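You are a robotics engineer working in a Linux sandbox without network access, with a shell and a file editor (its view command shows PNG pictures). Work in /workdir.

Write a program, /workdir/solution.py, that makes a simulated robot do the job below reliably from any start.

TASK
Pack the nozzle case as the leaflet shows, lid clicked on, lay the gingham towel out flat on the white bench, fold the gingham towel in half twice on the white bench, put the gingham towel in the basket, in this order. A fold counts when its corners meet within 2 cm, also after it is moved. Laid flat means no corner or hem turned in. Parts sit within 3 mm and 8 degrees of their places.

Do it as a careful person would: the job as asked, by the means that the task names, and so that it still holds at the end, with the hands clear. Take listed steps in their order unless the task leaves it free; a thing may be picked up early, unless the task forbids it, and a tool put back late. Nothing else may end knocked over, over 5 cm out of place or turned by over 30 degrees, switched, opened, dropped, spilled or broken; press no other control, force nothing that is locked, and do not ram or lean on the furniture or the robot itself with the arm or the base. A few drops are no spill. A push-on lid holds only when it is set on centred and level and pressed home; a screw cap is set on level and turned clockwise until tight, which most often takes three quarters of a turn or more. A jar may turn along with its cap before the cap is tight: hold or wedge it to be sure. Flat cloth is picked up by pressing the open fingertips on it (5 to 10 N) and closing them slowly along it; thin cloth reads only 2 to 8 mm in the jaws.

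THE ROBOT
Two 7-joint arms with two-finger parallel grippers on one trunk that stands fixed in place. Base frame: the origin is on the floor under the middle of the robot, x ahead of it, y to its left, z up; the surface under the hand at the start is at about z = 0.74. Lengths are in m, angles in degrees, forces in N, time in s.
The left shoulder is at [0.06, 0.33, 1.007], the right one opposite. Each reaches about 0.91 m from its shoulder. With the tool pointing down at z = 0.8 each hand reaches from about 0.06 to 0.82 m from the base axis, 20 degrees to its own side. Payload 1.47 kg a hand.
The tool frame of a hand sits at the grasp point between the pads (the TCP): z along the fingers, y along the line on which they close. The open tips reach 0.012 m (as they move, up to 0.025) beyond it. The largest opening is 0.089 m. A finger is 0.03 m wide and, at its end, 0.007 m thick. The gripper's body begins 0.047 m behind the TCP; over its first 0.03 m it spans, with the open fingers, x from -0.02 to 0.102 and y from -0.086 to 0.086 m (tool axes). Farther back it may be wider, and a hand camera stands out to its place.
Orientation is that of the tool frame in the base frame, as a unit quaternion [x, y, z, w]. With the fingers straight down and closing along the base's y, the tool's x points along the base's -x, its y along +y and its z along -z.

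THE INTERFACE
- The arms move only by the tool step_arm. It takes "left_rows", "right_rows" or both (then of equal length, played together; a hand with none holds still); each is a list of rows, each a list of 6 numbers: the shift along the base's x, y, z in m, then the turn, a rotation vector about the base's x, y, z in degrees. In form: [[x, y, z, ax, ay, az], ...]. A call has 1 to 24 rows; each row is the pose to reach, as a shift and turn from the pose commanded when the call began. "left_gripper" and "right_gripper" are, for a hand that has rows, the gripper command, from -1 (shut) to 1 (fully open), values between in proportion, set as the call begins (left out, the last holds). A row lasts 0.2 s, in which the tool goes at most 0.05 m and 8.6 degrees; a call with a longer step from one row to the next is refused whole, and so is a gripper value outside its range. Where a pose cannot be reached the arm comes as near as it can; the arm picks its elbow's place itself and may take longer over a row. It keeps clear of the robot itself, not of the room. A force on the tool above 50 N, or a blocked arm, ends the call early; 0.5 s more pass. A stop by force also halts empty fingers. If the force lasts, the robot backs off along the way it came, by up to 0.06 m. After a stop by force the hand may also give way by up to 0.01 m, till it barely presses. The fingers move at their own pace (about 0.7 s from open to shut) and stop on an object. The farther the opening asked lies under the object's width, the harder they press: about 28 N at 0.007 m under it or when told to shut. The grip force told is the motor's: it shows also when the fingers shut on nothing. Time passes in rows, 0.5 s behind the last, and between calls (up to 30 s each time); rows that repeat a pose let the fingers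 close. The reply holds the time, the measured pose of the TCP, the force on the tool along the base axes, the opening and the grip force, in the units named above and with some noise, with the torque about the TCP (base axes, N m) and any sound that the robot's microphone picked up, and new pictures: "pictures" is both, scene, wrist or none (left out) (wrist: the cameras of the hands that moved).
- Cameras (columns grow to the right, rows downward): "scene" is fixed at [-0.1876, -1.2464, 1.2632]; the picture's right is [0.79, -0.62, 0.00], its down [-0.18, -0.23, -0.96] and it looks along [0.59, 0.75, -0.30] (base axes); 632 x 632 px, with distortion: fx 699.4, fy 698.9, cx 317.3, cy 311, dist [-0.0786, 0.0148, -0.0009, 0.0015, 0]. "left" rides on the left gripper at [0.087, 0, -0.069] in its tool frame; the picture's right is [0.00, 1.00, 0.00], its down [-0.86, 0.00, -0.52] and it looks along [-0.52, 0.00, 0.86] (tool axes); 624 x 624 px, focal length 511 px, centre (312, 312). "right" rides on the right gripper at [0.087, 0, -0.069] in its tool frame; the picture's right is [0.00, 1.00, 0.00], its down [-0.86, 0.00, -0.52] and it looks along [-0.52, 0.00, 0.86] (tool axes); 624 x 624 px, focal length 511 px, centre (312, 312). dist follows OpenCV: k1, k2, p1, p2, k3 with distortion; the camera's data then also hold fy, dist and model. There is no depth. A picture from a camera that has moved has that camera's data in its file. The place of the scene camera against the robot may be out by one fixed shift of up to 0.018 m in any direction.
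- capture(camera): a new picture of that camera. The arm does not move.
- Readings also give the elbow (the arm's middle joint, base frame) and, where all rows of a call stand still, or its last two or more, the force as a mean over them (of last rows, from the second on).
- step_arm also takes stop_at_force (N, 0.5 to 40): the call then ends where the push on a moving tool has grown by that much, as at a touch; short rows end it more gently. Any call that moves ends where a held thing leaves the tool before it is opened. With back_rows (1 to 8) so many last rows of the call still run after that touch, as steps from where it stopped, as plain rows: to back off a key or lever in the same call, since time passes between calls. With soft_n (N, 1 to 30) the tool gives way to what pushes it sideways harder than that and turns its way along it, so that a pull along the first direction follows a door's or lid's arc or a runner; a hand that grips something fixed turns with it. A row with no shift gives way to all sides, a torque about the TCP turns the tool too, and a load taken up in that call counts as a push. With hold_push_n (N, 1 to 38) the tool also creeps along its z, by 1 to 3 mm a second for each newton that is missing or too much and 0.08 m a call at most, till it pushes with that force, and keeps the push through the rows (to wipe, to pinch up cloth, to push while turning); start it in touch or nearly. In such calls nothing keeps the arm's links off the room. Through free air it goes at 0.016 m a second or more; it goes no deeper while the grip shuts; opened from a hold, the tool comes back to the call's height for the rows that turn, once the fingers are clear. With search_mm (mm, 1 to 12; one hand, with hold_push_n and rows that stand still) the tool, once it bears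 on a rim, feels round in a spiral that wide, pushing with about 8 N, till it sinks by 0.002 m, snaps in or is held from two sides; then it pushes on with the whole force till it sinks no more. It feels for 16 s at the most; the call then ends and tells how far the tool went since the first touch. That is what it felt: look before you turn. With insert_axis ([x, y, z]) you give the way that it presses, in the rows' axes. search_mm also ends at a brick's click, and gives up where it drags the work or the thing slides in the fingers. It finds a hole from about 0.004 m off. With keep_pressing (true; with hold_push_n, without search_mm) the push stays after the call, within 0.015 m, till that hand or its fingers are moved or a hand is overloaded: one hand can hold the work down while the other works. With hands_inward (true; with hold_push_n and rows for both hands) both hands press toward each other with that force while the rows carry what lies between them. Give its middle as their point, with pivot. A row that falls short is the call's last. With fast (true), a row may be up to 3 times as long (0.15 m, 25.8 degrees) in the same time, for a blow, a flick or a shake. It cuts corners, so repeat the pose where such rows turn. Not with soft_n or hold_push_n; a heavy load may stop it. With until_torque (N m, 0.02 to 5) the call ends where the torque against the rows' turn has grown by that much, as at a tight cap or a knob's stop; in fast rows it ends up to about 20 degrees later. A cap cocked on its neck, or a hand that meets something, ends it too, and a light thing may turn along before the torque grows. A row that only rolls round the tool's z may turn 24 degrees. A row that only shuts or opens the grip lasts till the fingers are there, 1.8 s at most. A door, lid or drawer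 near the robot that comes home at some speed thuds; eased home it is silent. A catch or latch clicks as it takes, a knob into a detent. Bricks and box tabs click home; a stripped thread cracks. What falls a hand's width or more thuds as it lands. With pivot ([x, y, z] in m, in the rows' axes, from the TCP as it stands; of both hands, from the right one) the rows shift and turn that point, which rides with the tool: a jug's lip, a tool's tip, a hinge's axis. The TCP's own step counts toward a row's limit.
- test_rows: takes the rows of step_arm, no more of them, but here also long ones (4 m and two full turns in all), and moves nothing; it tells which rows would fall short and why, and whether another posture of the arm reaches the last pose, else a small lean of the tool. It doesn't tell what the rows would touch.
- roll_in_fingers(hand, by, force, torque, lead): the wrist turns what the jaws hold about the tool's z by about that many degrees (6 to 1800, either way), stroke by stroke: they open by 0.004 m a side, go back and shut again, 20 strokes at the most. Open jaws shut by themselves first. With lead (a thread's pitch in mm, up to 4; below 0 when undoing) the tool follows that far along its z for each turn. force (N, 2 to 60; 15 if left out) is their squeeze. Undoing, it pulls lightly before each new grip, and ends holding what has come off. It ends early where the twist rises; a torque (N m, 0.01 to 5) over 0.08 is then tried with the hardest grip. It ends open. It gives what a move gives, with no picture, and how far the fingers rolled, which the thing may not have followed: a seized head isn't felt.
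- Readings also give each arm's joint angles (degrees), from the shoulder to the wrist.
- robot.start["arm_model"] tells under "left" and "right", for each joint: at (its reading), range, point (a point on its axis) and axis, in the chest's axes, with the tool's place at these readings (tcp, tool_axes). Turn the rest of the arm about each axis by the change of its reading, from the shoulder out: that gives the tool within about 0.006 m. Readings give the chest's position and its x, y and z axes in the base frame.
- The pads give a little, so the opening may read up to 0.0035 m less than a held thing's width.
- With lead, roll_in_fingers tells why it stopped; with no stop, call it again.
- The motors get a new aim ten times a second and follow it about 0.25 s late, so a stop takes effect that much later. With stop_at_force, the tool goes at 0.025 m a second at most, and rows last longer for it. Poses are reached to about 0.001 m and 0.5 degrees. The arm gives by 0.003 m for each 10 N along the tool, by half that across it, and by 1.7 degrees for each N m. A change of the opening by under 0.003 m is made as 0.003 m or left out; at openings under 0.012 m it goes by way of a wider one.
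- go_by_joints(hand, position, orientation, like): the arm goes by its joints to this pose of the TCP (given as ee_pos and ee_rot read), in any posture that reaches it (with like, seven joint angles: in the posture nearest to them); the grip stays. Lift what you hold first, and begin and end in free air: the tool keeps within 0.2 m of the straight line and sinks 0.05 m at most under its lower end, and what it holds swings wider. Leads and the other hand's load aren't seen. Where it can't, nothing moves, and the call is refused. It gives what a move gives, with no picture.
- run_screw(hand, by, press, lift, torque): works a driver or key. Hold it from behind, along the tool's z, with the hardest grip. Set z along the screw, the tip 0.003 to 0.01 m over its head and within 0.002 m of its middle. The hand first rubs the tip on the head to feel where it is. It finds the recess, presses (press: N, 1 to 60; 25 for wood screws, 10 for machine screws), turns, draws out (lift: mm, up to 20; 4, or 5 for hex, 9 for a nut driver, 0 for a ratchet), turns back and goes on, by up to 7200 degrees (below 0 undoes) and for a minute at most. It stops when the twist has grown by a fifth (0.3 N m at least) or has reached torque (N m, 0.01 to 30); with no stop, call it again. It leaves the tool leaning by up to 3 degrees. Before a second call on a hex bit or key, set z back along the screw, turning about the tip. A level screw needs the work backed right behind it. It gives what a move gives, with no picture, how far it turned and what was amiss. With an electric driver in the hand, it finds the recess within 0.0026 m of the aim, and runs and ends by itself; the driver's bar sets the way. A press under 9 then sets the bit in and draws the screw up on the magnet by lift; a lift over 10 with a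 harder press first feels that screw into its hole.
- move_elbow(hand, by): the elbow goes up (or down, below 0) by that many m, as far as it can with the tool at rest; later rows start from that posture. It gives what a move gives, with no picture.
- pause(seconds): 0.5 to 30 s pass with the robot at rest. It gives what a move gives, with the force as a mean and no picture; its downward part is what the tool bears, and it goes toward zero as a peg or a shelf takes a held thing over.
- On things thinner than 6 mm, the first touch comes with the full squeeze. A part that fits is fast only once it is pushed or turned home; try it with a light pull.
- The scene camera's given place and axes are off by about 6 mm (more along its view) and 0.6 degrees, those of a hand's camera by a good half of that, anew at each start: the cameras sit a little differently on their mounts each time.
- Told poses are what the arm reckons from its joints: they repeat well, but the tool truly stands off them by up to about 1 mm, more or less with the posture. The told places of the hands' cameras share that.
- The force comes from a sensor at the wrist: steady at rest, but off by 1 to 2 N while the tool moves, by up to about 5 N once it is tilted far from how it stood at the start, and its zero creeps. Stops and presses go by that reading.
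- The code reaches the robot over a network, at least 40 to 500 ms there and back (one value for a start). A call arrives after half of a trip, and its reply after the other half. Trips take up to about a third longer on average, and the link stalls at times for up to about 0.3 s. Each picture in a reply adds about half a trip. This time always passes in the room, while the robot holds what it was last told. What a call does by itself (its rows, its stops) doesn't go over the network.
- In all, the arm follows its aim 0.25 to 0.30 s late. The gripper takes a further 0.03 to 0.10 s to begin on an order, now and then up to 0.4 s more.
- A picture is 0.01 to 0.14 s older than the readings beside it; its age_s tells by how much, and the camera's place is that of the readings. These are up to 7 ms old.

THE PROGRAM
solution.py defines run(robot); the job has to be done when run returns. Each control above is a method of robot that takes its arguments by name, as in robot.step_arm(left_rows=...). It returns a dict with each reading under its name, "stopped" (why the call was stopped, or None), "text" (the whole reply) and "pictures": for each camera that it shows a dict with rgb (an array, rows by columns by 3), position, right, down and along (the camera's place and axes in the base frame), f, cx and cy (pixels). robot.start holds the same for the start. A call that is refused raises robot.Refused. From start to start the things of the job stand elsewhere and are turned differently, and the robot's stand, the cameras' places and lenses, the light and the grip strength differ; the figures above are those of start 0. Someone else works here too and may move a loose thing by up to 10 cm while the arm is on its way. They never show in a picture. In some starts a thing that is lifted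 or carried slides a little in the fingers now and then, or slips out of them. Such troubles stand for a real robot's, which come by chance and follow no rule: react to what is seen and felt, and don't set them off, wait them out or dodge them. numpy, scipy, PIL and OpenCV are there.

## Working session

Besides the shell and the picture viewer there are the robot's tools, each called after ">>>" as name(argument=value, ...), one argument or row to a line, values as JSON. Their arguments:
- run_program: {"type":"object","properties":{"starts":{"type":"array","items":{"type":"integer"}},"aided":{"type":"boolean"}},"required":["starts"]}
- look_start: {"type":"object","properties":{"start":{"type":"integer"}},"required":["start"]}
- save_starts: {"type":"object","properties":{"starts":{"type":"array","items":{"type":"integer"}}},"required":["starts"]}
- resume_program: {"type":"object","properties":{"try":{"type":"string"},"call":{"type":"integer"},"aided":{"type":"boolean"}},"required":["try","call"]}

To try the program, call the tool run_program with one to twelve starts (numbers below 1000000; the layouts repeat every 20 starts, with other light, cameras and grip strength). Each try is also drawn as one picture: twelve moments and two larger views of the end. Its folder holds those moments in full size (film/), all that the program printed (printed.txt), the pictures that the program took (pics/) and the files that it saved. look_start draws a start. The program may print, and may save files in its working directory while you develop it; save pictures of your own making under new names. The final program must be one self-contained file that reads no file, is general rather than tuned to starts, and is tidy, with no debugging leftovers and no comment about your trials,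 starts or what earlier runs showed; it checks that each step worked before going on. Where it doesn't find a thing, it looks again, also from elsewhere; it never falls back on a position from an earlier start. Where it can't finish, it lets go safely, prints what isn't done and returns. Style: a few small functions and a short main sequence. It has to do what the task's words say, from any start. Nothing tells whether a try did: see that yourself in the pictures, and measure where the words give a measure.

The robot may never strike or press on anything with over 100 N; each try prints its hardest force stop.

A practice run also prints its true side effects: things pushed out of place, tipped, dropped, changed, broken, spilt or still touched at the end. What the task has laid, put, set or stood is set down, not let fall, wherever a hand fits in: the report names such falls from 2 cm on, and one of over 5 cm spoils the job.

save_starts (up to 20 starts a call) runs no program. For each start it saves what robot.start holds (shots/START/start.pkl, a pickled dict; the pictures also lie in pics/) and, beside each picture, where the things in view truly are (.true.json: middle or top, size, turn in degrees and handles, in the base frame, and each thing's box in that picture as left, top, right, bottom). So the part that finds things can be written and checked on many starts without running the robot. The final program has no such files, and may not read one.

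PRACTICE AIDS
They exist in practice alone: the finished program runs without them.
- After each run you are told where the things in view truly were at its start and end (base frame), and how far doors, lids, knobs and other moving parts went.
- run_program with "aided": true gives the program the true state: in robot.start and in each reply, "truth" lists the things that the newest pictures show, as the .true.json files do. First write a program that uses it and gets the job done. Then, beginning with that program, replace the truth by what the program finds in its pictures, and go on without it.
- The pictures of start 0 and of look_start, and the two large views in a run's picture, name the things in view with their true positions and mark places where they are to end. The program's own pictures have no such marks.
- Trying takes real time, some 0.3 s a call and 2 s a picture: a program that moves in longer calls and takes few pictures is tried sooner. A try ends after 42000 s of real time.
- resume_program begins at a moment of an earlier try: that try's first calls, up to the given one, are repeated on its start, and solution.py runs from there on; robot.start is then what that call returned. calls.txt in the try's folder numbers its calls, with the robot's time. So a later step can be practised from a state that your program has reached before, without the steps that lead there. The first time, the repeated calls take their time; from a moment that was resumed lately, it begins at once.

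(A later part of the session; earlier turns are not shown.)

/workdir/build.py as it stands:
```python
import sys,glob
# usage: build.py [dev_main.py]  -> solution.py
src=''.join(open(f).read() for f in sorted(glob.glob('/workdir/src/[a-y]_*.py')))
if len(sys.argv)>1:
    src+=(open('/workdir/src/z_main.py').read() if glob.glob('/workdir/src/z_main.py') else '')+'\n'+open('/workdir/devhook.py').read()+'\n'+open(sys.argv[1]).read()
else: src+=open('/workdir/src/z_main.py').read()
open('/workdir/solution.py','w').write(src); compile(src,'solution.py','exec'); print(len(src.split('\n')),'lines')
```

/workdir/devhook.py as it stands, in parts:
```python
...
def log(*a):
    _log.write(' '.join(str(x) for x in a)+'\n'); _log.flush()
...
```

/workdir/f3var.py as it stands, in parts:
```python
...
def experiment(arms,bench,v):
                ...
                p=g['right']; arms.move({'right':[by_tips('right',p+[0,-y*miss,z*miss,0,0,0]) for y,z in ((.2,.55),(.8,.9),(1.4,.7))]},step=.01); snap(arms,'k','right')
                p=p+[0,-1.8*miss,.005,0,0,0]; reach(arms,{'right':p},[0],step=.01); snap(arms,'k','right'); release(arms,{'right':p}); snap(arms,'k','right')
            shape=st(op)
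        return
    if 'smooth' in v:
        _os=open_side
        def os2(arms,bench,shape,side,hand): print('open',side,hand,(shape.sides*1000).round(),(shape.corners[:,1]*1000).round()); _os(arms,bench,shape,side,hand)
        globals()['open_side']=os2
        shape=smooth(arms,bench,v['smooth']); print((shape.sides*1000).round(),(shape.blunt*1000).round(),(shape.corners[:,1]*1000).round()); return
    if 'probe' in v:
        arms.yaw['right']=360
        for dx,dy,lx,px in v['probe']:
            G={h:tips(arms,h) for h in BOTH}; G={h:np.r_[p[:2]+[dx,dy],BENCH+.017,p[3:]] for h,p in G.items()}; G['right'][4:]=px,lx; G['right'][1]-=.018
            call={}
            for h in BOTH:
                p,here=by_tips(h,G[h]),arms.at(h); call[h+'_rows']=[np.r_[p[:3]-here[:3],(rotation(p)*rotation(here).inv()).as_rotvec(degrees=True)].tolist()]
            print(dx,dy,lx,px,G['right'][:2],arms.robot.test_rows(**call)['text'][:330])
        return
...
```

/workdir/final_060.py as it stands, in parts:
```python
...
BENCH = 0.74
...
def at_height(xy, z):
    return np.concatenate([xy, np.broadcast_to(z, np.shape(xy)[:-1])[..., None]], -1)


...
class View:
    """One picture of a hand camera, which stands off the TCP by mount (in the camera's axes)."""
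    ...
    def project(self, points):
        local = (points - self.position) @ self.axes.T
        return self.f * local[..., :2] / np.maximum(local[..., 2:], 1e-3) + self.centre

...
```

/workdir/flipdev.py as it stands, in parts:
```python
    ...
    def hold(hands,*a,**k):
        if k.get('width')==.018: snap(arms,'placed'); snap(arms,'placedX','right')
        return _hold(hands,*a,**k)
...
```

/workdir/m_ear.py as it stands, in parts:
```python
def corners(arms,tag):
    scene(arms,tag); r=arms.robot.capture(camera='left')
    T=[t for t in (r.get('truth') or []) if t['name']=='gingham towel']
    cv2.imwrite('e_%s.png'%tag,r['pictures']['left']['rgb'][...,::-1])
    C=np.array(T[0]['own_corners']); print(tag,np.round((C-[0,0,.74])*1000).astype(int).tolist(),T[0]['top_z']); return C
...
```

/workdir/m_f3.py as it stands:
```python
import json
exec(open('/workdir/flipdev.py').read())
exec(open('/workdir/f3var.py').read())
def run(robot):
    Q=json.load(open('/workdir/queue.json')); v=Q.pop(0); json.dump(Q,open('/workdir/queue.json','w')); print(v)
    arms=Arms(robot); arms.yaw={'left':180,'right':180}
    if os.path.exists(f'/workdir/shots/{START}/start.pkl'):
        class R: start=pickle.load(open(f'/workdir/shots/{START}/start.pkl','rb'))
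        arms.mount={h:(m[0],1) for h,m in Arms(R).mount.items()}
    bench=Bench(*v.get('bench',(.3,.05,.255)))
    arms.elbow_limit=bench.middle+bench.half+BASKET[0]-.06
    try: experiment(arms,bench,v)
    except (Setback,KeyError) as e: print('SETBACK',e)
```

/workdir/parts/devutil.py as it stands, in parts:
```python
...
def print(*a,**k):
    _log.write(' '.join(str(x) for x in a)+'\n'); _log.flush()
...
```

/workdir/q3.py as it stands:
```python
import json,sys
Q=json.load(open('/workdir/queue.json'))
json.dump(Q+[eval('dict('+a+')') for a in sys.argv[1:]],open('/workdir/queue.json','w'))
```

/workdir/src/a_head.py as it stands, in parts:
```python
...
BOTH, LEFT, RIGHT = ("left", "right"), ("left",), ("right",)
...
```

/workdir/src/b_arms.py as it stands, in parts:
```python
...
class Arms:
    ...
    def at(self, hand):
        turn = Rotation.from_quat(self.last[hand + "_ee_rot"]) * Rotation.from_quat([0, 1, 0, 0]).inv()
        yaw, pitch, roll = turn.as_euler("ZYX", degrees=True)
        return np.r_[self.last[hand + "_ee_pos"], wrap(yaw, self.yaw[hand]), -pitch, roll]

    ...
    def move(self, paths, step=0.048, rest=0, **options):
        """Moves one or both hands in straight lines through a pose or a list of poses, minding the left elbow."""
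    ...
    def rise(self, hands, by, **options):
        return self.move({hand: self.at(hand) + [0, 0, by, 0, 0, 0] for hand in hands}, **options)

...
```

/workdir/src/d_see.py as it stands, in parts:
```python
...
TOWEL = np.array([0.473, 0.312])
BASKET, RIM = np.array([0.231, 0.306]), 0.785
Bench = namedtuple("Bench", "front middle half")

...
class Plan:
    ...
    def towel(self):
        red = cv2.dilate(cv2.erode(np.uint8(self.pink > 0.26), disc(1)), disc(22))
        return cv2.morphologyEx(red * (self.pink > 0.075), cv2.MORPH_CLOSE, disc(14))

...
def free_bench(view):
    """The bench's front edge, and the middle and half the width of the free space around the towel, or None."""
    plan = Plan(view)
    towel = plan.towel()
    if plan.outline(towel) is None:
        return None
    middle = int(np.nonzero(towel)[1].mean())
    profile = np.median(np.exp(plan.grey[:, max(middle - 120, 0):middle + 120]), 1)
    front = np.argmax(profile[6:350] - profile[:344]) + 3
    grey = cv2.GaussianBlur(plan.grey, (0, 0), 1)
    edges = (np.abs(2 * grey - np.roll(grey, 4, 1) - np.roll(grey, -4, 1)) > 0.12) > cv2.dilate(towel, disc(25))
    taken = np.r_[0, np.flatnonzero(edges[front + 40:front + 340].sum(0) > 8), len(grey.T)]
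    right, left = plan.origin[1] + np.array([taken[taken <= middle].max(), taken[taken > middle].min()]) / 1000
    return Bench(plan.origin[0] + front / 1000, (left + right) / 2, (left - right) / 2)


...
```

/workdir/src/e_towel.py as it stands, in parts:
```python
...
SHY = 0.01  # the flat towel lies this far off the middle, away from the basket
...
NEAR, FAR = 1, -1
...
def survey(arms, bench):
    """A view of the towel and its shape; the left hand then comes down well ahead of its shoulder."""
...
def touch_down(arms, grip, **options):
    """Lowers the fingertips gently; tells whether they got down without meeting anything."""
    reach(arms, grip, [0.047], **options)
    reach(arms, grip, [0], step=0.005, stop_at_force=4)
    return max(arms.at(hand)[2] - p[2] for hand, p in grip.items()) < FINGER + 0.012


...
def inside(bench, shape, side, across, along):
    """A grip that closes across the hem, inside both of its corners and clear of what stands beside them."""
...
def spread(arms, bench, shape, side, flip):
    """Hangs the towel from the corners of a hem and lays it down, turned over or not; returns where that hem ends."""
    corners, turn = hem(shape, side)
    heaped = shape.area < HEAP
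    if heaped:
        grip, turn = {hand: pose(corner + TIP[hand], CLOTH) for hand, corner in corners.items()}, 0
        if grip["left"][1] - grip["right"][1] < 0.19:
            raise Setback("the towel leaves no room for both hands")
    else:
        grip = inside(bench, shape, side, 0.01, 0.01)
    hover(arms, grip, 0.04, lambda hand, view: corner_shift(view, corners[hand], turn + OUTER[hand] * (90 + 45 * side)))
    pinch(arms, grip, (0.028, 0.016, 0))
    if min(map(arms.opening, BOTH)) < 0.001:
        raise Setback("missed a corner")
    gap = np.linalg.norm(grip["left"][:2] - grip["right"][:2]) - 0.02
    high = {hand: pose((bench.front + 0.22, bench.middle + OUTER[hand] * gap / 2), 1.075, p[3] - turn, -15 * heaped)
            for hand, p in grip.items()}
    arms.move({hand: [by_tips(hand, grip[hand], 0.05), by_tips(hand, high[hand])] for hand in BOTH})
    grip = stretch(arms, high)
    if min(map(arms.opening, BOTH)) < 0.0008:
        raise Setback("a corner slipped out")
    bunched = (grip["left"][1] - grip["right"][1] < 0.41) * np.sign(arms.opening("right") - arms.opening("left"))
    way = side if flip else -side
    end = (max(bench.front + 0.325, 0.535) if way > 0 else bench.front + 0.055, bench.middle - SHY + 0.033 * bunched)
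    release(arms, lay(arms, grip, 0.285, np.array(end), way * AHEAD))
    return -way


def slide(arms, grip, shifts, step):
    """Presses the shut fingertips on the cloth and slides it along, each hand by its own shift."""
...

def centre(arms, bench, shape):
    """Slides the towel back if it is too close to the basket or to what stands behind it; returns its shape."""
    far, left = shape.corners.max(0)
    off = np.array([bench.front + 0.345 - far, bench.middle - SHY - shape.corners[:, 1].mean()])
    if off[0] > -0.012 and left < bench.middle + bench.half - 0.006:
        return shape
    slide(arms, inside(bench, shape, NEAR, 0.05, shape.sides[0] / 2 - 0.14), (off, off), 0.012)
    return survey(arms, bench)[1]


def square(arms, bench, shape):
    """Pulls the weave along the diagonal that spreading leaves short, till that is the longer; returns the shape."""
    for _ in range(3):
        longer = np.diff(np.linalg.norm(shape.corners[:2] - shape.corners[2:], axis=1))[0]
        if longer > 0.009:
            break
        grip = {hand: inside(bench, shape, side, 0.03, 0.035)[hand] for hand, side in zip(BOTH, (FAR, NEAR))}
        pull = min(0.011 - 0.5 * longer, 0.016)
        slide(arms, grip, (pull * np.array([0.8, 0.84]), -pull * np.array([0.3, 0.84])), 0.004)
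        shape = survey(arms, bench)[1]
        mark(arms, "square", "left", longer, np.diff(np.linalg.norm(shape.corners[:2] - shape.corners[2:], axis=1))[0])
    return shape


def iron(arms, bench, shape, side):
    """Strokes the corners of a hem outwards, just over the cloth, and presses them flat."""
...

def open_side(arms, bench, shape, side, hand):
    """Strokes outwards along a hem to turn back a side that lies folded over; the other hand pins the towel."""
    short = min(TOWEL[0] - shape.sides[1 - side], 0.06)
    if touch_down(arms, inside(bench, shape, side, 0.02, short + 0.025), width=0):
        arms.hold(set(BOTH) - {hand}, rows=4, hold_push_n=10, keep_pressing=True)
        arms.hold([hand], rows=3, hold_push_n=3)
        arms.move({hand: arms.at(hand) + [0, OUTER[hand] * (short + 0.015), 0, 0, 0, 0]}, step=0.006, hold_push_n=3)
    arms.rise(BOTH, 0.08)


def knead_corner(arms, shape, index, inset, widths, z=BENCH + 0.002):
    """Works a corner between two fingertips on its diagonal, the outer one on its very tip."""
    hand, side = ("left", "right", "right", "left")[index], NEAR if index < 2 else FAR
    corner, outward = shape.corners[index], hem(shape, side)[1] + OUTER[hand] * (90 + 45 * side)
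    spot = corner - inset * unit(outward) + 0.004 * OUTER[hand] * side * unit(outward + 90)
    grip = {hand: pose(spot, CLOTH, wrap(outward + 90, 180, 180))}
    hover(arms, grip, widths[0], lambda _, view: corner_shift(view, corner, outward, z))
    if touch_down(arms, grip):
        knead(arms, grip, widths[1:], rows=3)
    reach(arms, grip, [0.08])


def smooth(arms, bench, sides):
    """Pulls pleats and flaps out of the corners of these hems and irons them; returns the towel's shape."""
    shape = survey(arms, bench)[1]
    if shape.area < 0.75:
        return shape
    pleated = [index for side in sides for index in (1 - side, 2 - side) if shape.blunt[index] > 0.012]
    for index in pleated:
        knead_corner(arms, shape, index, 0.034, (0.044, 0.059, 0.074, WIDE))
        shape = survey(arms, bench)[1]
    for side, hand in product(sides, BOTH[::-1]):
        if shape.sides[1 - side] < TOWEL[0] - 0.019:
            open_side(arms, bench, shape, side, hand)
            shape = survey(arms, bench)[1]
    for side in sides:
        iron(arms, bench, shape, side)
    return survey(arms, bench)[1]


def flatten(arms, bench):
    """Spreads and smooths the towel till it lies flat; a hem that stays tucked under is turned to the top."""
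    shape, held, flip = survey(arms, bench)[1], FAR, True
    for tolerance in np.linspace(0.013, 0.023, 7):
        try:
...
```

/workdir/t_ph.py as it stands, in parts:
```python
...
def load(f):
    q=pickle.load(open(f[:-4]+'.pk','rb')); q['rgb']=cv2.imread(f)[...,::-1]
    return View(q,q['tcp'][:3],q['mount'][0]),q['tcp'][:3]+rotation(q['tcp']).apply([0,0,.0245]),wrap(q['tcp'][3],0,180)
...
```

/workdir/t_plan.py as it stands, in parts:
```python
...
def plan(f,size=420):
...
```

View /workdir/v/a.png

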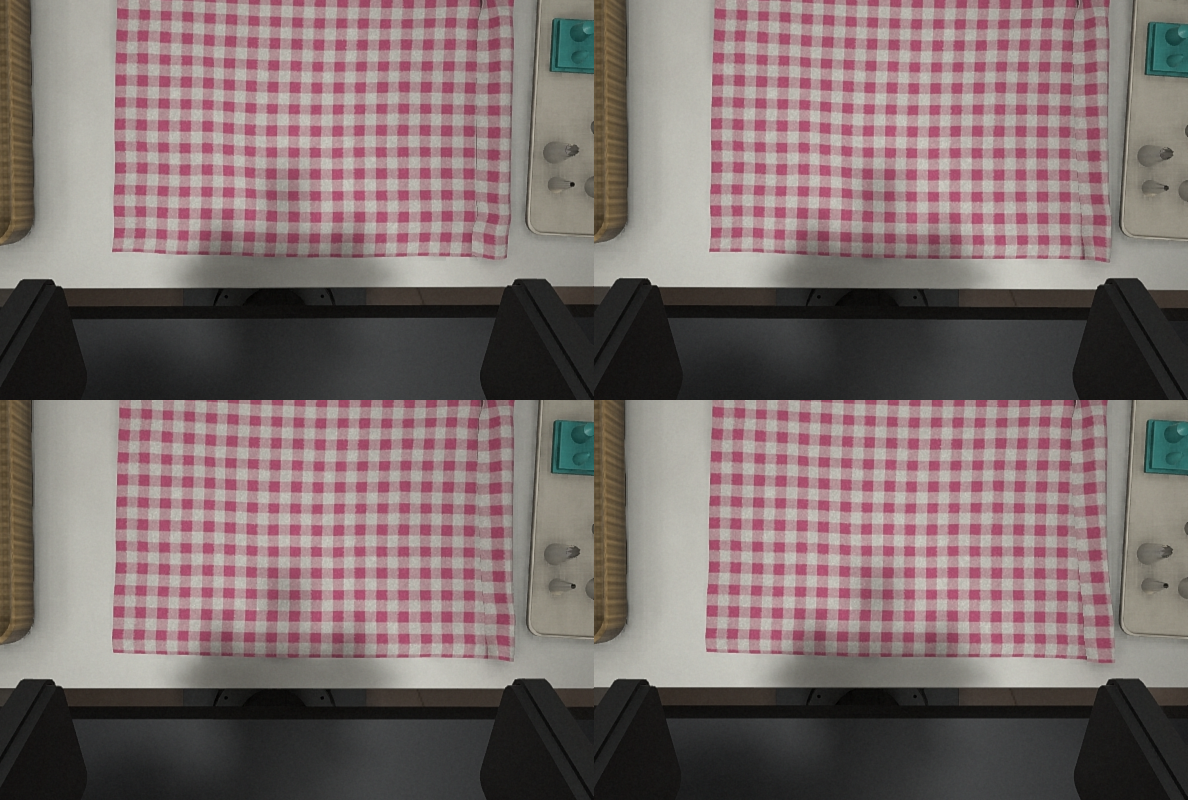

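```bash
cd /workdir && ls runs/117_start1812/pics/*.png && python3 -c "
import cv2,numpy as np,glob
ims=[cv2.resize(cv2.imread(f)[0:520,0:624],None,fx=.6,fy=.6,interpolation=cv2.INTER_AREA) for f in sorted(glob.glob('runs/117_start1812/pics/*_left.png'))[-3:]]
cv2.imwrite('v/a.png',np.hstack(ims))"; cat runs/115*/printed.txt
```

```text
runs/117_start1812/pics/140_left.png
runs/117_start1812/pics/156_left.png
runs/117_start1812/pics/176_left.png
{'bench': [0.347, 0.007, 0.256], 'flap': [['stroke', 0.02, 3, 0.006]]}
before [442. 315. 442. 317.] [4. 2. 3. 2.]
[0.7, 2.4, 2.7]
[0.7, 2.3, 2.4]
[0.9, 1.0, 3.2]
stroke [475. 299. 474. 315.] [ 5. 15.  3.  3.]
```

View /workdir/v/a.png

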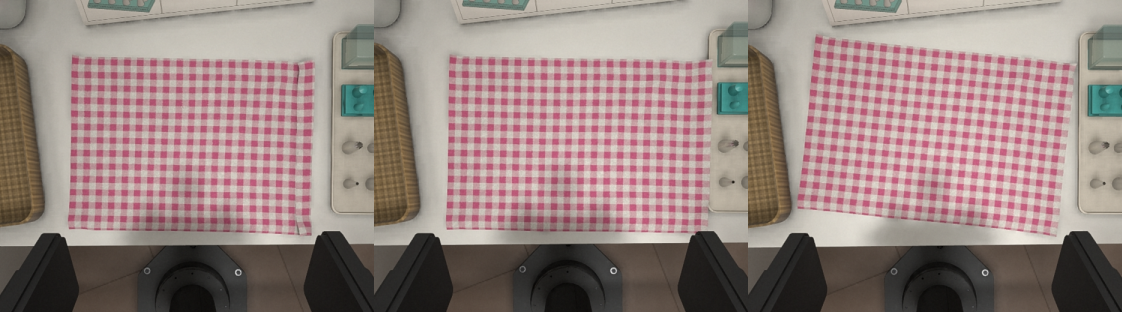

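```bash
cd /workdir && python3 - <<'E'
s=open('src/e_towel.py').read()
old=s[s.index('def open_side'):s.index('def knead_corner')]
new='''def open_side(arms, bench, shape, side, hand):
    """Strokes outwards along a hem to turn back a side that lies folded over; the other hand pins the towel."""
    short = min(TOWEL[0] - shape.sides[1 - side], 0.06)
    if touch_down(arms, inside(bench, shape, side, 0.02, short + 0.02), width=0):
        arms.hold(set(BOTH) - {hand}, rows=4, hold_push_n=10, keep_pressing=True)
        arms.hold([hand], rows=3, hold_push_n=3)
        end = inside(bench, shape, side, 0.02, 0.02 - short)[hand]
        arms.move({hand: np.r_[arms.at(hand)[0], end[1], arms.at(hand)[2:]]}, step=0.006, hold_push_n=3)
    arms.rise(BOTH, 0.08)


'''
s=s.replace(old,new)
old=s[s.index('def centre'):s.index('def square')]
new='''def centre(arms, bench, shape):
    """Slides the towel back if, at its full size, it is too close to what stands around it; returns its shape."""
    far, left = shape.corners.max(0)
    off = np.array([min(bench.front + 0.345 - far, 0), bench.middle - SHY + TOWEL[0] / 2 - left])
    if off[0] > -0.012 and abs(left - TOWEL[0] / 2 - bench.middle) < bench.half - TOWEL[0] / 2 - 0.004:
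        return shape
    slide(arms, inside(bench, shape, NEAR, 0.05, shape.sides[0] / 2 - 0.14), (off, off), 0.012)
    return survey(arms, bench)[1]


'''
print(old)
open('/tmp/new_centre.txt','w').write(new)
open('src/e_towel.py','w').write(s)
E
cat t_shear.py; ls runs/112_start1811 | head -80 | tr '\n' ' '; cat t_pk.py | head -30; cat devhook.py
```

```text
def centre(arms, bench, shape):
    """Slides the towel back if it is too close to the basket or to what stands behind it; returns its shape."""
    far, left = shape.corners.max(0)
    off = np.array([bench.front + 0.345 - far, bench.middle - SHY - shape.corners[:, 1].mean()])
    if off[0] > -0.012 and left < bench.middle + bench.half - 0.006:
        return shape
    slide(arms, inside(bench, shape, NEAR, 0.05, shape.sides[0] / 2 - 0.14), (off, off), 0.012)
    return survey(arms, bench)[1]



import glob,sys,re,numpy as np
# t_shear.py RUN: parallelogram shear (as mm of s) and face at each survey
for run in sys.argv[1].split(','):
  for d in sorted(glob.glob(f'runs/{run}_*')):
    out=[]; C=None
    for l in open(d+'/log.txt'):
        if 'TRUE towel' in l: C=np.array(eval(l.split('towel')[1].split('top')[0]))[:,:2]*1000
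        if l.startswith('STEP fold_once'): out.append('|')
        if l.startswith('TELL once'):
            w=l.split(); y=np.array(w[4:8],float); z=np.array(w[14:18],float); top=[0,3] if z[[0,3]].sum()>z[[1,2]].sum() else [1,2]
            out.append('once03-12 %.0f'%(y[[0,3]].mean()-y[[1,2]].mean())); break
        if l.startswith('STATE') and C is not None and w_ok(l) if 0 else l.startswith('STATE') and float(l.split()[-1] if l.split()[-1][0] in '01' else 0)>.85:
            a=(C[0]-C[1]+C[3]-C[2])/2; b=(C[3]-C[0]+C[2]-C[1])/2; face='+' if np.cross(np.r_[b,0],np.r_[a,0])[2]>0 else '-'
            sh=-(a@b)/np.linalg.norm(b)*(1 if face=='+' else -1)
            out.append('%s%s%.0f'%(l.split()[1].replace('spread','')[:4]+':',face+' ',sh))
    print(d[-4:],*out)
001_left_overview.pkl 001_left_overview.png 002_left_overview.pkl 002_left_overview.png 003_left_overview.pkl 003_left_overview.png 004_left_overview.pkl 004_left_overview.png 005_left_overview.pkl 005_left_overview.png 006_left_overview.pkl 006_left_overview.png 007_left_overview.pkl 007_left_overview.png 008_left_overview.pkl 008_left_overview.png 009_left_overview.pkl 009_left_overview.png 010_scene_sq.pkl 010_scene_sq.png 011_left_overview.pkl 011_left_overview.png 012_scene_pinched1.pkl 012_scene_pinched1.png 013_scene_hang1.pkl 013_scene_hang1.png 014_scene_laid1.pkl 014_scene_laid1.png 015_left_overview.pkl 015_left_overview.png 016_scene_once.pkl 016_scene_once.png 017_scene_x.pkl 017_scene_x.png 018_scene_pinched2.pkl 018_scene_pinched2.png 019_scene_x.pkl 019_scene_x.png 020_scene_shut.pkl 020_scene_shut.png 021_scene_x.pkl 021_scene_x.png 022_scene_x.pkl 022_scene_x.png 023_scene_pull.pkl 023_scene_pull.png 024_scene_laid.pkl 024_scene_laid.png 025_left_overview.pkl 025_left_overview.png 026_left_look_around.pkl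 026_left_look_around.png 027_left_overview.pkl 027_left_overview.png 028_scene_pinched3.pkl 028_scene_pinched3.png 029_scene_tip.pkl 029_scene_tip.png 030_scene_crease.pkl 030_scene_crease.png 031_scene_crease.pkl 031_scene_crease.png 032_scene_handed.pkl 032_scene_handed.png 033_scene_pinched3.pkl 033_scene_pinched3.png 034_scene_hang3.pkl 034_scene_hang3.png 035_scene_hang3.pkl 035_scene_hang3.png 036_left_look_around.pkl 036_left_look_around.png 037_scene_basket.pkl 037_scene_basket.png calls.txt film film.png log.txt pics printed.txt import sys,glob,pickle,cv2,numpy as np
from mont import mont
from t_zoom import crop
exec(open('/workdir/final_050.py').read())
def top(f,half=(150,130),size=400):
    p=pickle.load(open(f[:-4]+'.pkl','rb')); p['rgb']=cv2.imread(f)[...,::-1]
    v=View(p,np.array(p['last']['left_ee_pos']),p['mount'][0]); t=[t for t in p['truth'] if t['name']=='gingham towel'][0]
    c=np.array(t['centre'][:2]); n=size; h=max(half)/1000
    g=np.mgrid[:n,:n].transpose(1,2,0)/n*2-1; pts=at_height(c-g*h,BENCH+.006)
    im=cv2.remap(cv2.imread(f),np.float32(v.project(pts)),None,cv2.INTER_CUBIC); im=np.clip(im*(215/np.percentile(im,95)),0,255).astype(np.uint8)
    for k,q in enumerate(t['own_corners']):
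        u=((c-q[:2])/h+1)/2*n; cv2.putText(im,str(k),(int(u[1])-3,int(u[0])+3),0,.35,(255,0,0),1)
    cv2.putText(im,f.split('/')[1][-4:]+' '+f.split('/')[-1][:3],(4,size-8),0,0.6,(255,0,0),2); return im
if __name__=='__main__':
    ims=[]
    for d in sys.argv[2:]:
        F=sorted(glob.glob(f'runs/{d}/*.png')); k=max(i for i,f in enumerate(F) if 'laid2' in f)
        ims+=[crop(F[k-2]),crop(F[k-1]),crop(F[k]),top(F[k+1])]
    mont(ims,sys.argv[1],4)
import pickle, os, time, builtins
np.set_printoptions(precision=4, suppress=True, linewidth=200)
START=int(os.getcwd().split('start')[-1].split('_')[0]) if 'start' in os.getcwd() else -1
T0=time.time(); _log=open('log.txt','a'); _n=[0]; TRUTH={}
def log(*a):
    _log.write(' '.join(str(x) for x in a)+'\n'); _log.flush()
def short(x):
    if isinstance(x,(Arms,View)): return ''
    if hasattr(x,'_fields') and hasattr(x,'name'): return x.name
    if isinstance(x,(tuple,list)): return '('+' '.join(short(y) for y in x)+')'
    if isinstance(x,dict): return '{'+' '.join(k[0]+':'+short(y) for k,y in x.items())+'}'
    if isinstance(x,np.ndarray) and x.size>16: return 'arr'
    if isinstance(x,float): return '%.4f'%x
    if callable(x): return ''
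    return str(x).replace('\n','')
def trace(*names):
    for name in names:
        def wrapf(f,name=name):
            def g(*a,**k):
                try: r=f(*a,**k)
                except Exception as e: log('  !',name,short(a),'RAISED',repr(e)[:200]); raise
                log('  >',name,short(a)[:150],'=',short(r)[:300]); return r
            return g
        globals()[name]=wrapf(globals()[name])
_look=Arms.look
def save(self,cam,p,tag):
    _n[0]+=1; name=f'{_n[0]:03d}_{cam}_{tag}'; q=dict(p); rgb=q.pop('rgb'); cv2.imwrite(name+'.png',rgb[...,::-1])
    q['last']={k:x for k,x in self.last.items() if k not in('pictures','truth','text','arm_model')}; q['mount']=self.mount.get(cam); return name,q
def look(self,hand):
    import sys
    v=_look(self,hand); fr=sys._getframe(1)
    name,q=save(self,hand,self.last['pictures'][hand],fr.f_code.co_name.replace('<','').replace('>','')); q['truth']=self.last.get('truth'); pickle.dump(q,open(name+'.pkl','wb'))
    log('LOOK',name,'t=',self.last['time_s'],'real=%.0f'%(time.time()-T0),'mountq %.2f'%self.mount[hand][1]); logtruth(q['truth'])
    return v
Arms.look=look
def scene(self,tag):
    r=self.robot.capture(camera='scene'); name,q=save(self,'scene',r['pictures']['scene'],tag); q['truth']=r.get('truth'); pickle.dump(q,open(name+'.pkl','wb')); log('SCENE',name); logtruth(q['truth'])
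def logtruth(T):
    for t in T or []:
        if t['name']=='gingham towel':
            s=str(t['own_corners'])+' top %s open %s'%(t['top_z'],t['lies_open'])
            if TRUTH.get('towel')!=s: TRUTH['towel']=s; log('     TRUE towel',s)
        elif 'nozzle' in t['name'] and 'leaflet' not in t['name']:
            key=(t['name'],)+tuple(np.round(np.array(t['centre'])/0.004).astype(int))
            if key not in TRUTH: TRUTH[key]=1; log('     TRUE',t['name'],t['centre'],t['yaw'],'tilt',t['tilt'],t['foot_top_z'])
_play=Arms.play
def play(self,rows,width=None,**o):
    try: return _play(self,rows,width,**o)
    finally:
        l=self.last
        if 'pictures' not in o: log('   ',l['time_s'],*[f"{h[0]}{np.round(self.at(h),4).tolist()[:3]}y{self.at(h)[3]:.0f} F{l[h+'_contact_force']} o{l[h+'_opening']*1000:.1f} e{np.round(l[h+'_elbow'],2).tolist()}" for h in rows],'' if width is None else 'w%.3f'%width,o or '',('STOP '+l['stopped'][:110]) if l['stopped'] else '',*[x for x in l['text'].split('\n') if x.startswith('heard') or 'leant' in x])
Arms.play=play
```

```bash
cd /workdir && python3 - <<'E'
s=open('src/e_towel.py').read()
s=s.replace('''    """Slides the towel back if it is too close to the basket or to what stands behind it; returns its shape."""
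    far, left = shape.corners.max(0)
    off = np.array([bench.front + 0.345 - far, bench.middle - SHY - shape.corners[:, 1].mean()])
    if off[0] > -0.012 and left < bench.middle + bench.half - 0.006:
''','''    """Slides the towel back if, at its full size, it is too close to what stands around it; returns its shape."""
    far, left = shape.corners.max(0)
    off = np.array([bench.front + 0.345 - far, bench.middle - SHY + TOWEL[0] / 2 - left])
    if off[0] > -0.012 and off[1] < 0.02 and left < bench.middle + bench.half - 0.006:
''')
s=s.replace("            open_side(arms, bench, shape, side, hand)\n","            open_side(arms, bench, centre(arms, bench, shape), side, hand)\n")
open('src/e_towel.py','w').write(s)
E
python3 build.py m_f3.py; echo '[]' > queue.json; python3 q3.py "bench=(0.194,-0.014,0.261),smooth=[1]"
```

```text
1317 lines
```

>>> resume_program(
  try="112_start1813",
  call=56,
  aided=true,
)

```text
start 1813: the program ran to its end; ended at 208 s after 54 calls; force stops 0; side effects: none; picture: runs/119_start1813/film.png
truly, at the start (base frame, m): nozzle case middle [0.453, -0.385, 0.76], turned -93.0 degrees; large piping nozzle middle [0.372, -0.316, 0.764], turned -93.0 degrees; large piping nozzle middle [0.305, -0.355, 0.764], turned -93.0 degrees; large piping nozzle middle [0.367, -0.402, 0.764], turned -93.0 degrees; large piping nozzle middle [0.3, -0.441, 0.764], turned -93.0 degrees; small piping nozzle middle [0.307, -0.312, 0.759], turned -93.0 degrees; small piping nozzle middle [0.37, -0.359, 0.759], turned -93.0 degrees; small piping nozzle middle [0.302, -0.398, 0.759], turned -93.0 degrees; small piping nozzle middle [0.365, -0.445, 0.759], turned -93.0 degrees; nozzle case lid middle [0.538, -0.39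, 0.769], turned -93.0 degrees; gingham towel middle [0.404, -0.027, 0.762], its own corners [[0.391, -0.003, 0.741], [0.473, -0.15, 0.745], [0.324, -0.132, 0.741], [0.367, 0.143, 0.761]], 21% lying open; white bench top [0.546, -0.005, 0.74], turned -90.0 degrees; draining tray middle [0.413, -0.383, 0.744], turned -93.0 degrees; nozzle leaflet middle [0.716, -0.041, 0.873], turned -84.0 degrees; basket middle [0.399, 0.371, 0.762], turned -89.0 degrees
truly, at the end (base frame, m): nozzle case middle [0.453, -0.385, 0.76], turned -93.0 degrees; large piping nozzle middle [0.342, -0.31, 0.764], turned -92.0 degrees; large piping nozzle middle [0.305, -0.355, 0.764], turned -93.0 degrees; large piping nozzle middle [0.367, -0.402, 0.764], turned -93.0 degrees; large piping nozzle middle [0.3, -0.441, 0.764], turned -93.0 degrees; small piping nozzle middle [0.307, -0.312, 0.759], turned -93.0 degrees; small piping nozzle middle [0.37, -0.359, 0.759], turned -93.0 degrees; small piping nozzle middle [0.302, -0.398, 0.759], turned -93.0 degrees; small piping nozzle middle [0.365, -0.445, 0.759], turned -93.0 degrees; nozzle case lid middle [0.538, -0.39, 0.769], turned -93.0 degrees; gingham towel middle [0.374, -0.03, 0.742], its own corners [[0.232, 0.213, 0.741], [0.202, -0.224, 0.755], [0.506, -0.182, 0.753], [0.54, 0.188, 0.755]], 91% lying open; white bench top [0.546, -0.005, 0.74], turned -90.0 degrees; basket middle [0.399, 0.371, 0.762], turned -89.0 degrees; draining tray middle [0.413, -0.383, 0.744], turned -93.0 degrees
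{'bench': [0.194, -0.014, 0.261], 'smooth': [1]}
open 1 right [426. 310. 423. 314.] [ 211. -215. -232.  191.]
open 1 left [452. 312. 422. 314.] [ 203. -249. -232.  190.]
SETBACK stopped in row 2 (left hand): the arm was blocked (forearm on something outside); the commanded pose is now the measured one
```

```bash
cd /workdir && tail -22 runs/119_start1813/log.txt | cut -c1-250; python3 -c "
import cv2,numpy as np,glob
ims=[cv2.resize(cv2.imread(f)[0:520,0:624],None,fx=.7,fy=.7,interpolation=cv2.INTER_AREA) for f in sorted(glob.glob('runs/119_start1813/pics/*_left.png'))[-3:]]
cv2.imwrite('v/a.png',np.hstack(ims))"
```

```text
    162.4 l[0.3748, 0.0795, 1.0418]y180 F[0.0, -0.6, 0.2] o88.8 e[0.01, 0.36, 1.3]   
    163.7 l[0.4401, 0.1361, 0.9512]y180 F[-0.7, -0.6, 0.1] o88.8 e[0.08, 0.32, 1.3]   
    165.4 l[0.3695, 0.1451, 0.9019]y147 F[-0.3, -0.3, 0.1] o0.0 e[0.04, 0.35, 1.3] r[0.341, -0.3786, 0.8829]y212 F[-0.1, 0.0, 0.0] o0.0 e[-0.04, -0.28, 1.28] w0.000  
    167.1 l[0.302, 0.1545, 0.855]y115 F[-0.4, -0.3, 0.1] o0.0 e[0.02, 0.39, 1.3] r[0.2823, -0.2851, 0.8466]y243 F[0.1, -0.3, 0.1] o0.0 e[-0.1, -0.31, 1.25] w0.000  
    168.8 l[0.2454, 0.1612, 0.8169]y88 F[-0.2, -0.2, 0.2] o0.0 e[0.01, 0.41, 1.29] r[0.2348, -0.2089, 0.816]y268 F[0.2, -0.2, -0.2] o0.0 e[-0.1, -0.36, 1.26] w0.000  
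    171.5 l[0.2459, 0.1619, 0.77]y89 F[-0.2, -0.4, 0.1] o0.0 e[0.05, 0.36, 1.3] r[0.2353, -0.2088, 0.7695]y268 F[-0.1, 0.0, 0.2] o0.0 e[-0.03, -0.34, 1.29]  {'stop_at_force': 4} 
    173.0 r[0.2372, -0.207, 0.7657]y268 F[0.5, -1.6, 9.6] o0.0 e[-0.02, -0.33, 1.29]  {'hold_push_n': 10, 'keep_pressing': True} 
    174.4 l[0.246, 0.162, 0.7667]y89 F[-0.2, -0.6, 0.5] o0.0 e[0.05, 0.36, 1.3]  {'hold_push_n': 3} 
    176.9 l[0.246, 0.2032, 0.7663]y89 F[0.4, -1.9, 2.6] o0.0 e[0.03, 0.38, 1.3]  {'hold_push_n': 3} 
    178.8 l[0.2466, 0.203, 0.8448]y89 F[-0.1, -0.2, 0.1] o0.0 e[-0.04, 0.45, 1.26] r[0.2354, -0.2088, 0.8425]y268 F[-0.2, 0.1, 0.0] o0.0 e[-0.12, -0.37, 1.24]   
    183.0 l[0.2639, -0.014, 1.1959]y180 F[-0.2, -0.3, 0.0] o88.8 e[-0.07, 0.33, 1.27] r[0.3998, -0.4734, 0.9203]y180 F[-0.2, 0.0, 0.2] o88.4 e[0.04, -0.31, 1.3] w0.089  
LOOK 004_left_overview t= 185.8 real=103 mountq 0.33
     TRUE towel [[0.231, 0.213, 0.741], [0.216, -0.215, 0.758], [0.517, -0.18, 0.755], [0.54, 0.19, 0.755]] top 0.765 open 0.9
    188.5 l[0.374, 0.0791, 1.0431]y180 F[-0.3, -0.3, -0.1] o88.8 e[0.05, 0.4, 1.3]   
    190.9 l[0.4399, 0.136, 0.9489]y180 F[-0.4, -0.3, -0.1] o88.8 e[0.09, 0.35, 1.3]   
    193.4 l[0.3854, 0.1451, 0.9022]y147 F[0.0, -0.3, 0.0] o0.0 e[0.08, 0.39, 1.3] r[0.3551, -0.3712, 0.883]y211 F[-0.2, -0.1, 0.2] o0.0 e[-0.03, -0.28, 1.29] w0.000  
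    196.5 l[0.33, 0.1541, 0.854]y114 F[-0.2, 0.0, 0.2] o0.0 e[0.04, 0.38, 1.3] r[0.3088, -0.2691, 0.8461]y243 F[-0.1, -0.1, 0.3] o0.0 e[-0.06, -0.31, 1.28] w0.000  
    198.1 l[0.2869, 0.1603, 0.8167]y88 F[-0.5, 0.0, 0.1] o0.0 e[0.04, 0.39, 1.3] r[0.2729, -0.1877, 0.8164]y268 F[0.2, 0.0, 0.2] o0.0 e[-0.04, -0.33, 1.29] w0.000  
    200.9 l[0.286, 0.1608, 0.7693]y88 F[-0.3, -0.2, 0.1] o0.0 e[0.08, 0.34, 1.3] r[0.2737, -0.1877, 0.7699]y268 F[-0.1, 0.0, 0.4] o0.0 e[0.02, -0.31, 1.3]  {'stop_at_force': 4} 
    204.6 l[0.2286, 0.2178, 0.7684]y88 F[0.7, -0.4, -0.3] o0.0 e[0.02, 0.44, 1.28] r[0.2215, -0.2321, 0.7685]y268 F[-0.2, 0.0, 0.0] o0.0 e[0.03, -0.54, 1.22]   
    206.0 l[0.2304, 0.2171, 0.7657]y88 F[0.1, -0.6, 4.2] o0.0 e[0.02, 0.43, 1.29] r[0.2227, -0.2317, 0.7661]y268 F[-1.7, 1.3, 11.3] o0.0 e[0.03, -0.53, 1.22]  {'hold_push_n': 8} 
    208.4 l[0.229, 0.2182, 0.8203]y88 F[0.0, -0.4, -0.1] o0.0 e[-0.01, 0.49, 1.25] r[0.2219, -0.2314, 0.8242]y267 F[-0.1, 0.0, 0.3] o0.0 e[-0.01, -0.58, 1.16]   STOP stopped in row 2 (left hand): the arm was blocked (forearm on something outside); th
```

View /workdir/v/a.png

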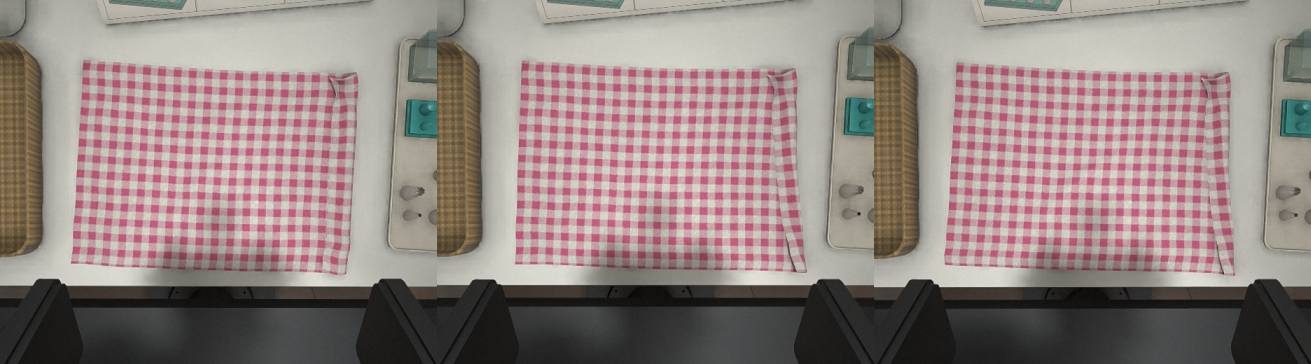

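```bash
cd /workdir && cat > t_elb.py <<'E'
import sys,glob,re
for d in sys.argv[1:]:
  for f in sorted(glob.glob(f'runs/{d}/log.txt')):
    R=[]
    for l in open(f):
        m=re.match(r'\s+([\d.]+) l\[(.*?)\]y(-?\d+) F\[.*?\] o[\d.]+ e\[(.*?)\]',l)
        if m: R.append((eval(m[4])[1],m[1],[round(x,2) for x in eval(m[2])],m[3],'STOP' in l and 'blocked' in l))
    print(f[5:18],*['%.2f@%s%s y%s%s;'%(r[:4]+('BLOCK'*r[4],)) for r in sorted(R)[::-1][:4]])
E
python3 t_elb.py '0[5-9]*13' '1*13' | cut -c1-220; tail -5 runs/119_start1813/calls.txt | cut -c1-200
```

```text
050_start1213
069_start1313
071_start1413 0.46@82.7[0.27, 0.21, 0.84] y96; 0.45@127.6[0.26, 0.21, 0.86] y90; 0.44@148.3[0.23, 0.2, 0.84] y91; 0.43@96.5[0.28, 0.21, 0.85] y96;
087_start1513 0.49@116.5[0.28, 0.2, 0.85] y101; 0.49@115.7[0.28, 0.2, 0.85] y101BLOCK; 0.48@101.4[0.28, 0.21, 0.85] y98; 0.48@100.5[0.28, 0.21, 0.85] y98BLOCK;
090_start1613 0.46@176.3[0.23, 0.2, 0.84] y91; 0.44@149.1[0.25, 0.2, 0.86] y90; 0.43@473.6[0.39, 0.41, 0.86] y181; 0.43@472.2[0.39, 0.41, 0.86] y181;
097_start1713 0.46@178.4[0.23, 0.2, 0.84] y91; 0.46@151.8[0.25, 0.21, 0.86] y90; 0.45@114.0[0.27, 0.21, 0.85] y97; 0.44@97.9[0.26, 0.2, 0.84] y97;
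100_start1713 0.42@378.4[0.48, 0.1, 0.89] y173; 0.42@376.4[0.48, 0.1, 0.89] y173; 0.40@471.5[0.41, 0.39, 1.08] y181; 0.40@303.3[0.32, 0.03, 1.13] y180;
103_start1713
112_start1813 0.49@398.1[0.26, 0.18, 0.77] y89; 0.49@396.8[0.26, 0.18, 0.77] y89BLOCK; 0.48@301.6[0.23, 0.22, 0.84] y93; 0.47@629.4[0.24, 0.1, 0.98] y117;
113_start1813 0.46@161.0[0.25, 0.2, 0.86] y90; 0.42@123.7[0.26, 0.14, 0.85] y89; 0.40@150.4[0.41, 0.21, 1.1] y90; 0.40@149.1[0.41, 0.21, 1.1] y90;
118_start1813 0.44@180.7[0.23, 0.19, 0.84] y89; 0.42@156.6[0.25, 0.16, 0.85] y89; 0.39@190.9[0.37, 0.08, 1.04] y180; 0.39@132.8[0.25, 0.1, 0.84] y89;
119_start1813 0.49@208.4[0.23, 0.22, 0.82] y88BLOCK; 0.45@178.8[0.25, 0.2, 0.84] y89; 0.44@204.6[0.23, 0.22, 0.77] y88; 0.43@206.0[0.23, 0.22, 0.77] y88;
106 200.9 s step_arm
107 204.6 s step_arm
108 206.0 s step_arm
109 207.0 s move_elbow
110 208.4 s step_arm
```

```bash
cd /workdir && grep -v TRUE runs/112_start1813/log.txt | awk '($1+0>375 && $1+0<400)' | cut -c1-200; grep -n -i "reach\|MISS" runs/112_start1813/log.txt | cut -c1-160 | head
```

```text
    376.6 l[0.3314, 0.0426, 1.1041]y180 F[0.0, -0.2, -0.2] o88.8 e[0.0, 0.39, 1.29] r[0.3415, -0.3651, 0.8934]y163 F[-0.1, 0.0, 0.1] o88.8 e[-0.05, -0.32, 1.28] w0.089  
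    377.9 l[0.2661, -0.0143, 1.1952]y180 F[0.4, -0.4, -0.2] o88.8 e[-0.0, 0.37, 1.3] r[0.4007, -0.4748, 0.9199]y180 F[0.2, -0.1, 0.1] o88.8 e[0.03, -0.34, 1.3] w0.089  
    381.7 l[0.3746, 0.0792, 1.0418]y180 F[-0.1, -0.2, 0.1] o88.8 e[0.02, 0.38, 1.3]   
    383.8 l[0.44, 0.1346, 0.9512]y180 F[0.1, -0.3, 0.0] o88.8 e[0.08, 0.33, 1.3]   
    385.7 l[0.3763, 0.1412, 0.8993]y145 F[0.0, -0.1, -0.2] o0.0 e[0.05, 0.36, 1.3] r[0.3509, -0.3588, 0.8804]y214 F[0.1, 0.0, 0.1] o0.0 e[-0.04, -0.34, 1.29] w0.000  
    388.3 l[0.3152, 0.1497, 0.8469]y110 F[0.2, -0.2, -0.1] o0.0 e[0.04, 0.38, 1.3] r[0.3017, -0.2452, 0.8402]y248 F[0.0, -0.1, 0.0] o0.0 e[-0.04, -0.37, 1.28] w0.000  
    389.9 l[0.2758, 0.1533, 0.8165]y89 F[0.3, -0.5, 0.2] o0.0 e[0.04, 0.39, 1.3] r[0.2714, -0.1758, 0.816]y269 F[0.0, 0.1, 0.1] o0.0 e[-0.01, -0.37, 1.29] w0.000  
    392.6 l[0.2772, 0.1535, 0.7692]y89 F[0.1, -0.6, -0.2] o0.0 e[0.08, 0.34, 1.3] r[0.272, -0.1759, 0.7702]y269 F[0.4, 0.0, 0.2] o0.0 e[0.05, -0.34, 1.3]  {'stop_at_force': 4} 
    396.8 l[0.257, 0.177, 0.7696]y89 F[0.0, -0.4, -0.1] o0.0 e[0.13, 0.49, 1.25] r[0.2517, -0.2001, 0.7695]y269 F[0.3, 0.0, -0.2] o0.0 e[0.11, -0.53, 1.22]   STOP stopped in row 4 (left hand): the arm
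    398.1 l[0.2571, 0.1773, 0.7697]y89 F[0.0, -0.4, -0.2] o39.9 e[0.13, 0.49, 1.25] r[0.2525, -0.1995, 0.7699]y269 F[-0.1, -0.1, 0.1] o39.9 e[0.11, -0.53, 1.22] w0.040   the left forearm leant on some
83:  ! touch_down ( {l:[ 0.2466  0.1569  0.745  88.7925  0.      0.    ] r:[  0.2385  -0.2485   0.745  268.7925   0.       0.    ]}) RAISED Setback('a pose was 
84:MISS pinch a pose was out of reach
85:MISS spread a pose was out of reach
95:STATE spreadn1missmiss [428, 309, 426, 312] [1, 5, 3, 3] 0.901
103:  ! touch_down ( {l:[ 0.2461  0.1572  0.745  88.7954  0.      0.    ] r:[  0.2382  -0.2482   0.745  268.7954   0.       0.    ]}) RAISED Setback('a pose was
104:MISS pinch a pose was out of reach
105:MISS spread a pose was out of reach
115:STATE spreadn1missmiss [427, 310, 426, 312] [1, 5, 3, 3] 0.900
264:MISS iron stopped in row 4 (left hand): the arm was blocked (forearm on something outside); the commanded pose is now the measured one
275:STATE wipedmiss [429, 299, 432, 312] [4, 10, 5, 2] 0.911
```

```bash
cd /workdir && python3 - <<'E'
import glob,pickle,cv2,numpy as np
exec(open('final_060.py').read())
ims=[]
for d in ('112_start1813','112_start1818','097_start1713','097_start1718'):
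    f=sorted(glob.glob(f'runs/{d}/*_left_overview.png'))[2]
    p=pickle.load(open(f[:-4]+'.pkl','rb')); p['rgb']=cv2.imread(f)[...,::-1]
    v=View(p,np.array(p['last']['left_ee_pos']),p['mount'][0]); t=[t for t in p['truth'] if 'leaflet' in t['name']]
    print(d,t and {k:t[0][k] for k in ('centre','size','yaw')},[l for l in open(f'runs/{d}/log.txt') if 'free_bench' in l][-1][:80])
    cy=v.position[1]
    g=np.mgrid[:130,:300].transpose(1,2,0)*.002; pts=at_height(np.array([.72,cy+.3])-g,BENCH)
    im=cv2.remap(cv2.imread(f),np.float32(v.project(pts)),None,cv2.INTER_LINEAR)
    for x in (.55,.6,.65): cv2.line(im,(0,int((.72-x)/.002)),(300,int((.72-x)/.002)),(255,0,0),1)
    ims.append(im)
cv2.imwrite('v/a.png',np.hstack(ims))
E
```

```text
112_start1813 []   > free_bench () = (0.1946 -0.0144 0.2610)

112_start1818 []   > free_bench () = (0.2019 0.1353 0.2710)

097_start1713 []   > free_bench () = (0.1970 -0.0143 0.2620)

097_start1718 []   > free_bench () = (0.1996 0.1322 0.2720)
```

View /workdir/v/a.png

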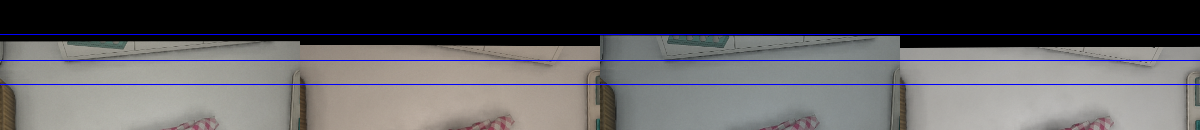

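```bash
cd /workdir && python3 - <<'E'
s=open('src/e_towel.py').read()
old=s[s.index('def open_side'):s.index('def knead_corner')]
new='''def open_side(arms, bench, shape, side):
    """Strokes along a hem to turn back the right side where it lies folded over; the left hand pins the towel."""
    short = min(TOWEL[0] - shape.sides[1 - side], 0.06)
    start, end = (inside(bench, shape, side, 0.02, along) for along in (short + 0.02, 0.012 - short))
    if touch_down(arms, start, width=0):
        arms.hold(LEFT, rows=4, hold_push_n=10, keep_pressing=True)
        arms.hold(RIGHT, rows=3, hold_push_n=3)
        arms.move({"right": arms.at("right") + end["right"] - start["right"]}, step=0.006, hold_push_n=3)
    arms.rise(BOTH, 0.08)


'''
s=s.replace(old,new)
s=s.replace('''    for side, hand in product(sides, BOTH[::-1]):
        if shape.sides[1 - side] < TOWEL[0] - 0.019:
            open_side(arms, bench, centre(arms, bench, shape), side, hand)
            shape = survey(arms, bench)[1]
    for side in sides:
        iron(arms, bench, shape, side)
''','''    for side in sides:
        before = 0
        while before + 0.008 < shape.sides[1 - side] < TOWEL[0] - 0.019:
            before = shape.sides[1 - side]
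            open_side(arms, bench, centre(arms, bench, shape), side)
            shape = survey(arms, bench)[1]
    for side in sides:
        iron(arms, bench, shape, side)
''')
s=s.replace("max(bench.front + 0.325, 0.535)","max(bench.front + 0.325, 0.555)")
open('src/e_towel.py','w').write(s)
s=open('src/d_see.py').read()
s=s.replace('''    return Bench(plan.origin[0] + front / 1000, (left + right) / 2, (left - right) / 2)''','''    return Bench(max(plan.origin[0] + front / 1000, CRAMPED), (left + right) / 2, (left - right) / 2)''')
s=s.replace('''Bench = namedtuple(''','''CRAMPED = 0.213  # nearer than this, the bench is too close to the trunk to work on
Bench = namedtuple(''')
open('src/d_see.py','w').write(s)
s=open('f3var.py').read()
s=s.replace("def os2(arms,bench,shape,side,hand): print('open',side,hand,(shape.sides*1000).round(),(shape.corners[:,1]*1000).round()); _os(arms,bench,shape,side,hand)","def os2(arms,bench,shape,side): print('open',side,(shape.sides*1000).round(),(shape.corners[:,1]*1000).round()); _os(arms,bench,shape,side)")
s=s.replace("(shape.corners[:,1]*1000).round()); return\n    if 'probe'","""(shape.corners[:,1]*1000).round())
        if v.get('again'):
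            spread(arms,bench,shape,NEAR,False); shape=smooth(arms,bench,[NEAR,FAR]); print((shape.sides*1000).round(),(shape.blunt*1000).round(),shape.area)
        return
    if 'probe'""")
open('f3var.py','w').write(s)
E
python3 build.py m_f3.py; echo '[]' > queue.json; python3 q3.py "bench=(0.213,-0.014,0.261),smooth=[1],again=1"
```

```text
1320 lines
```

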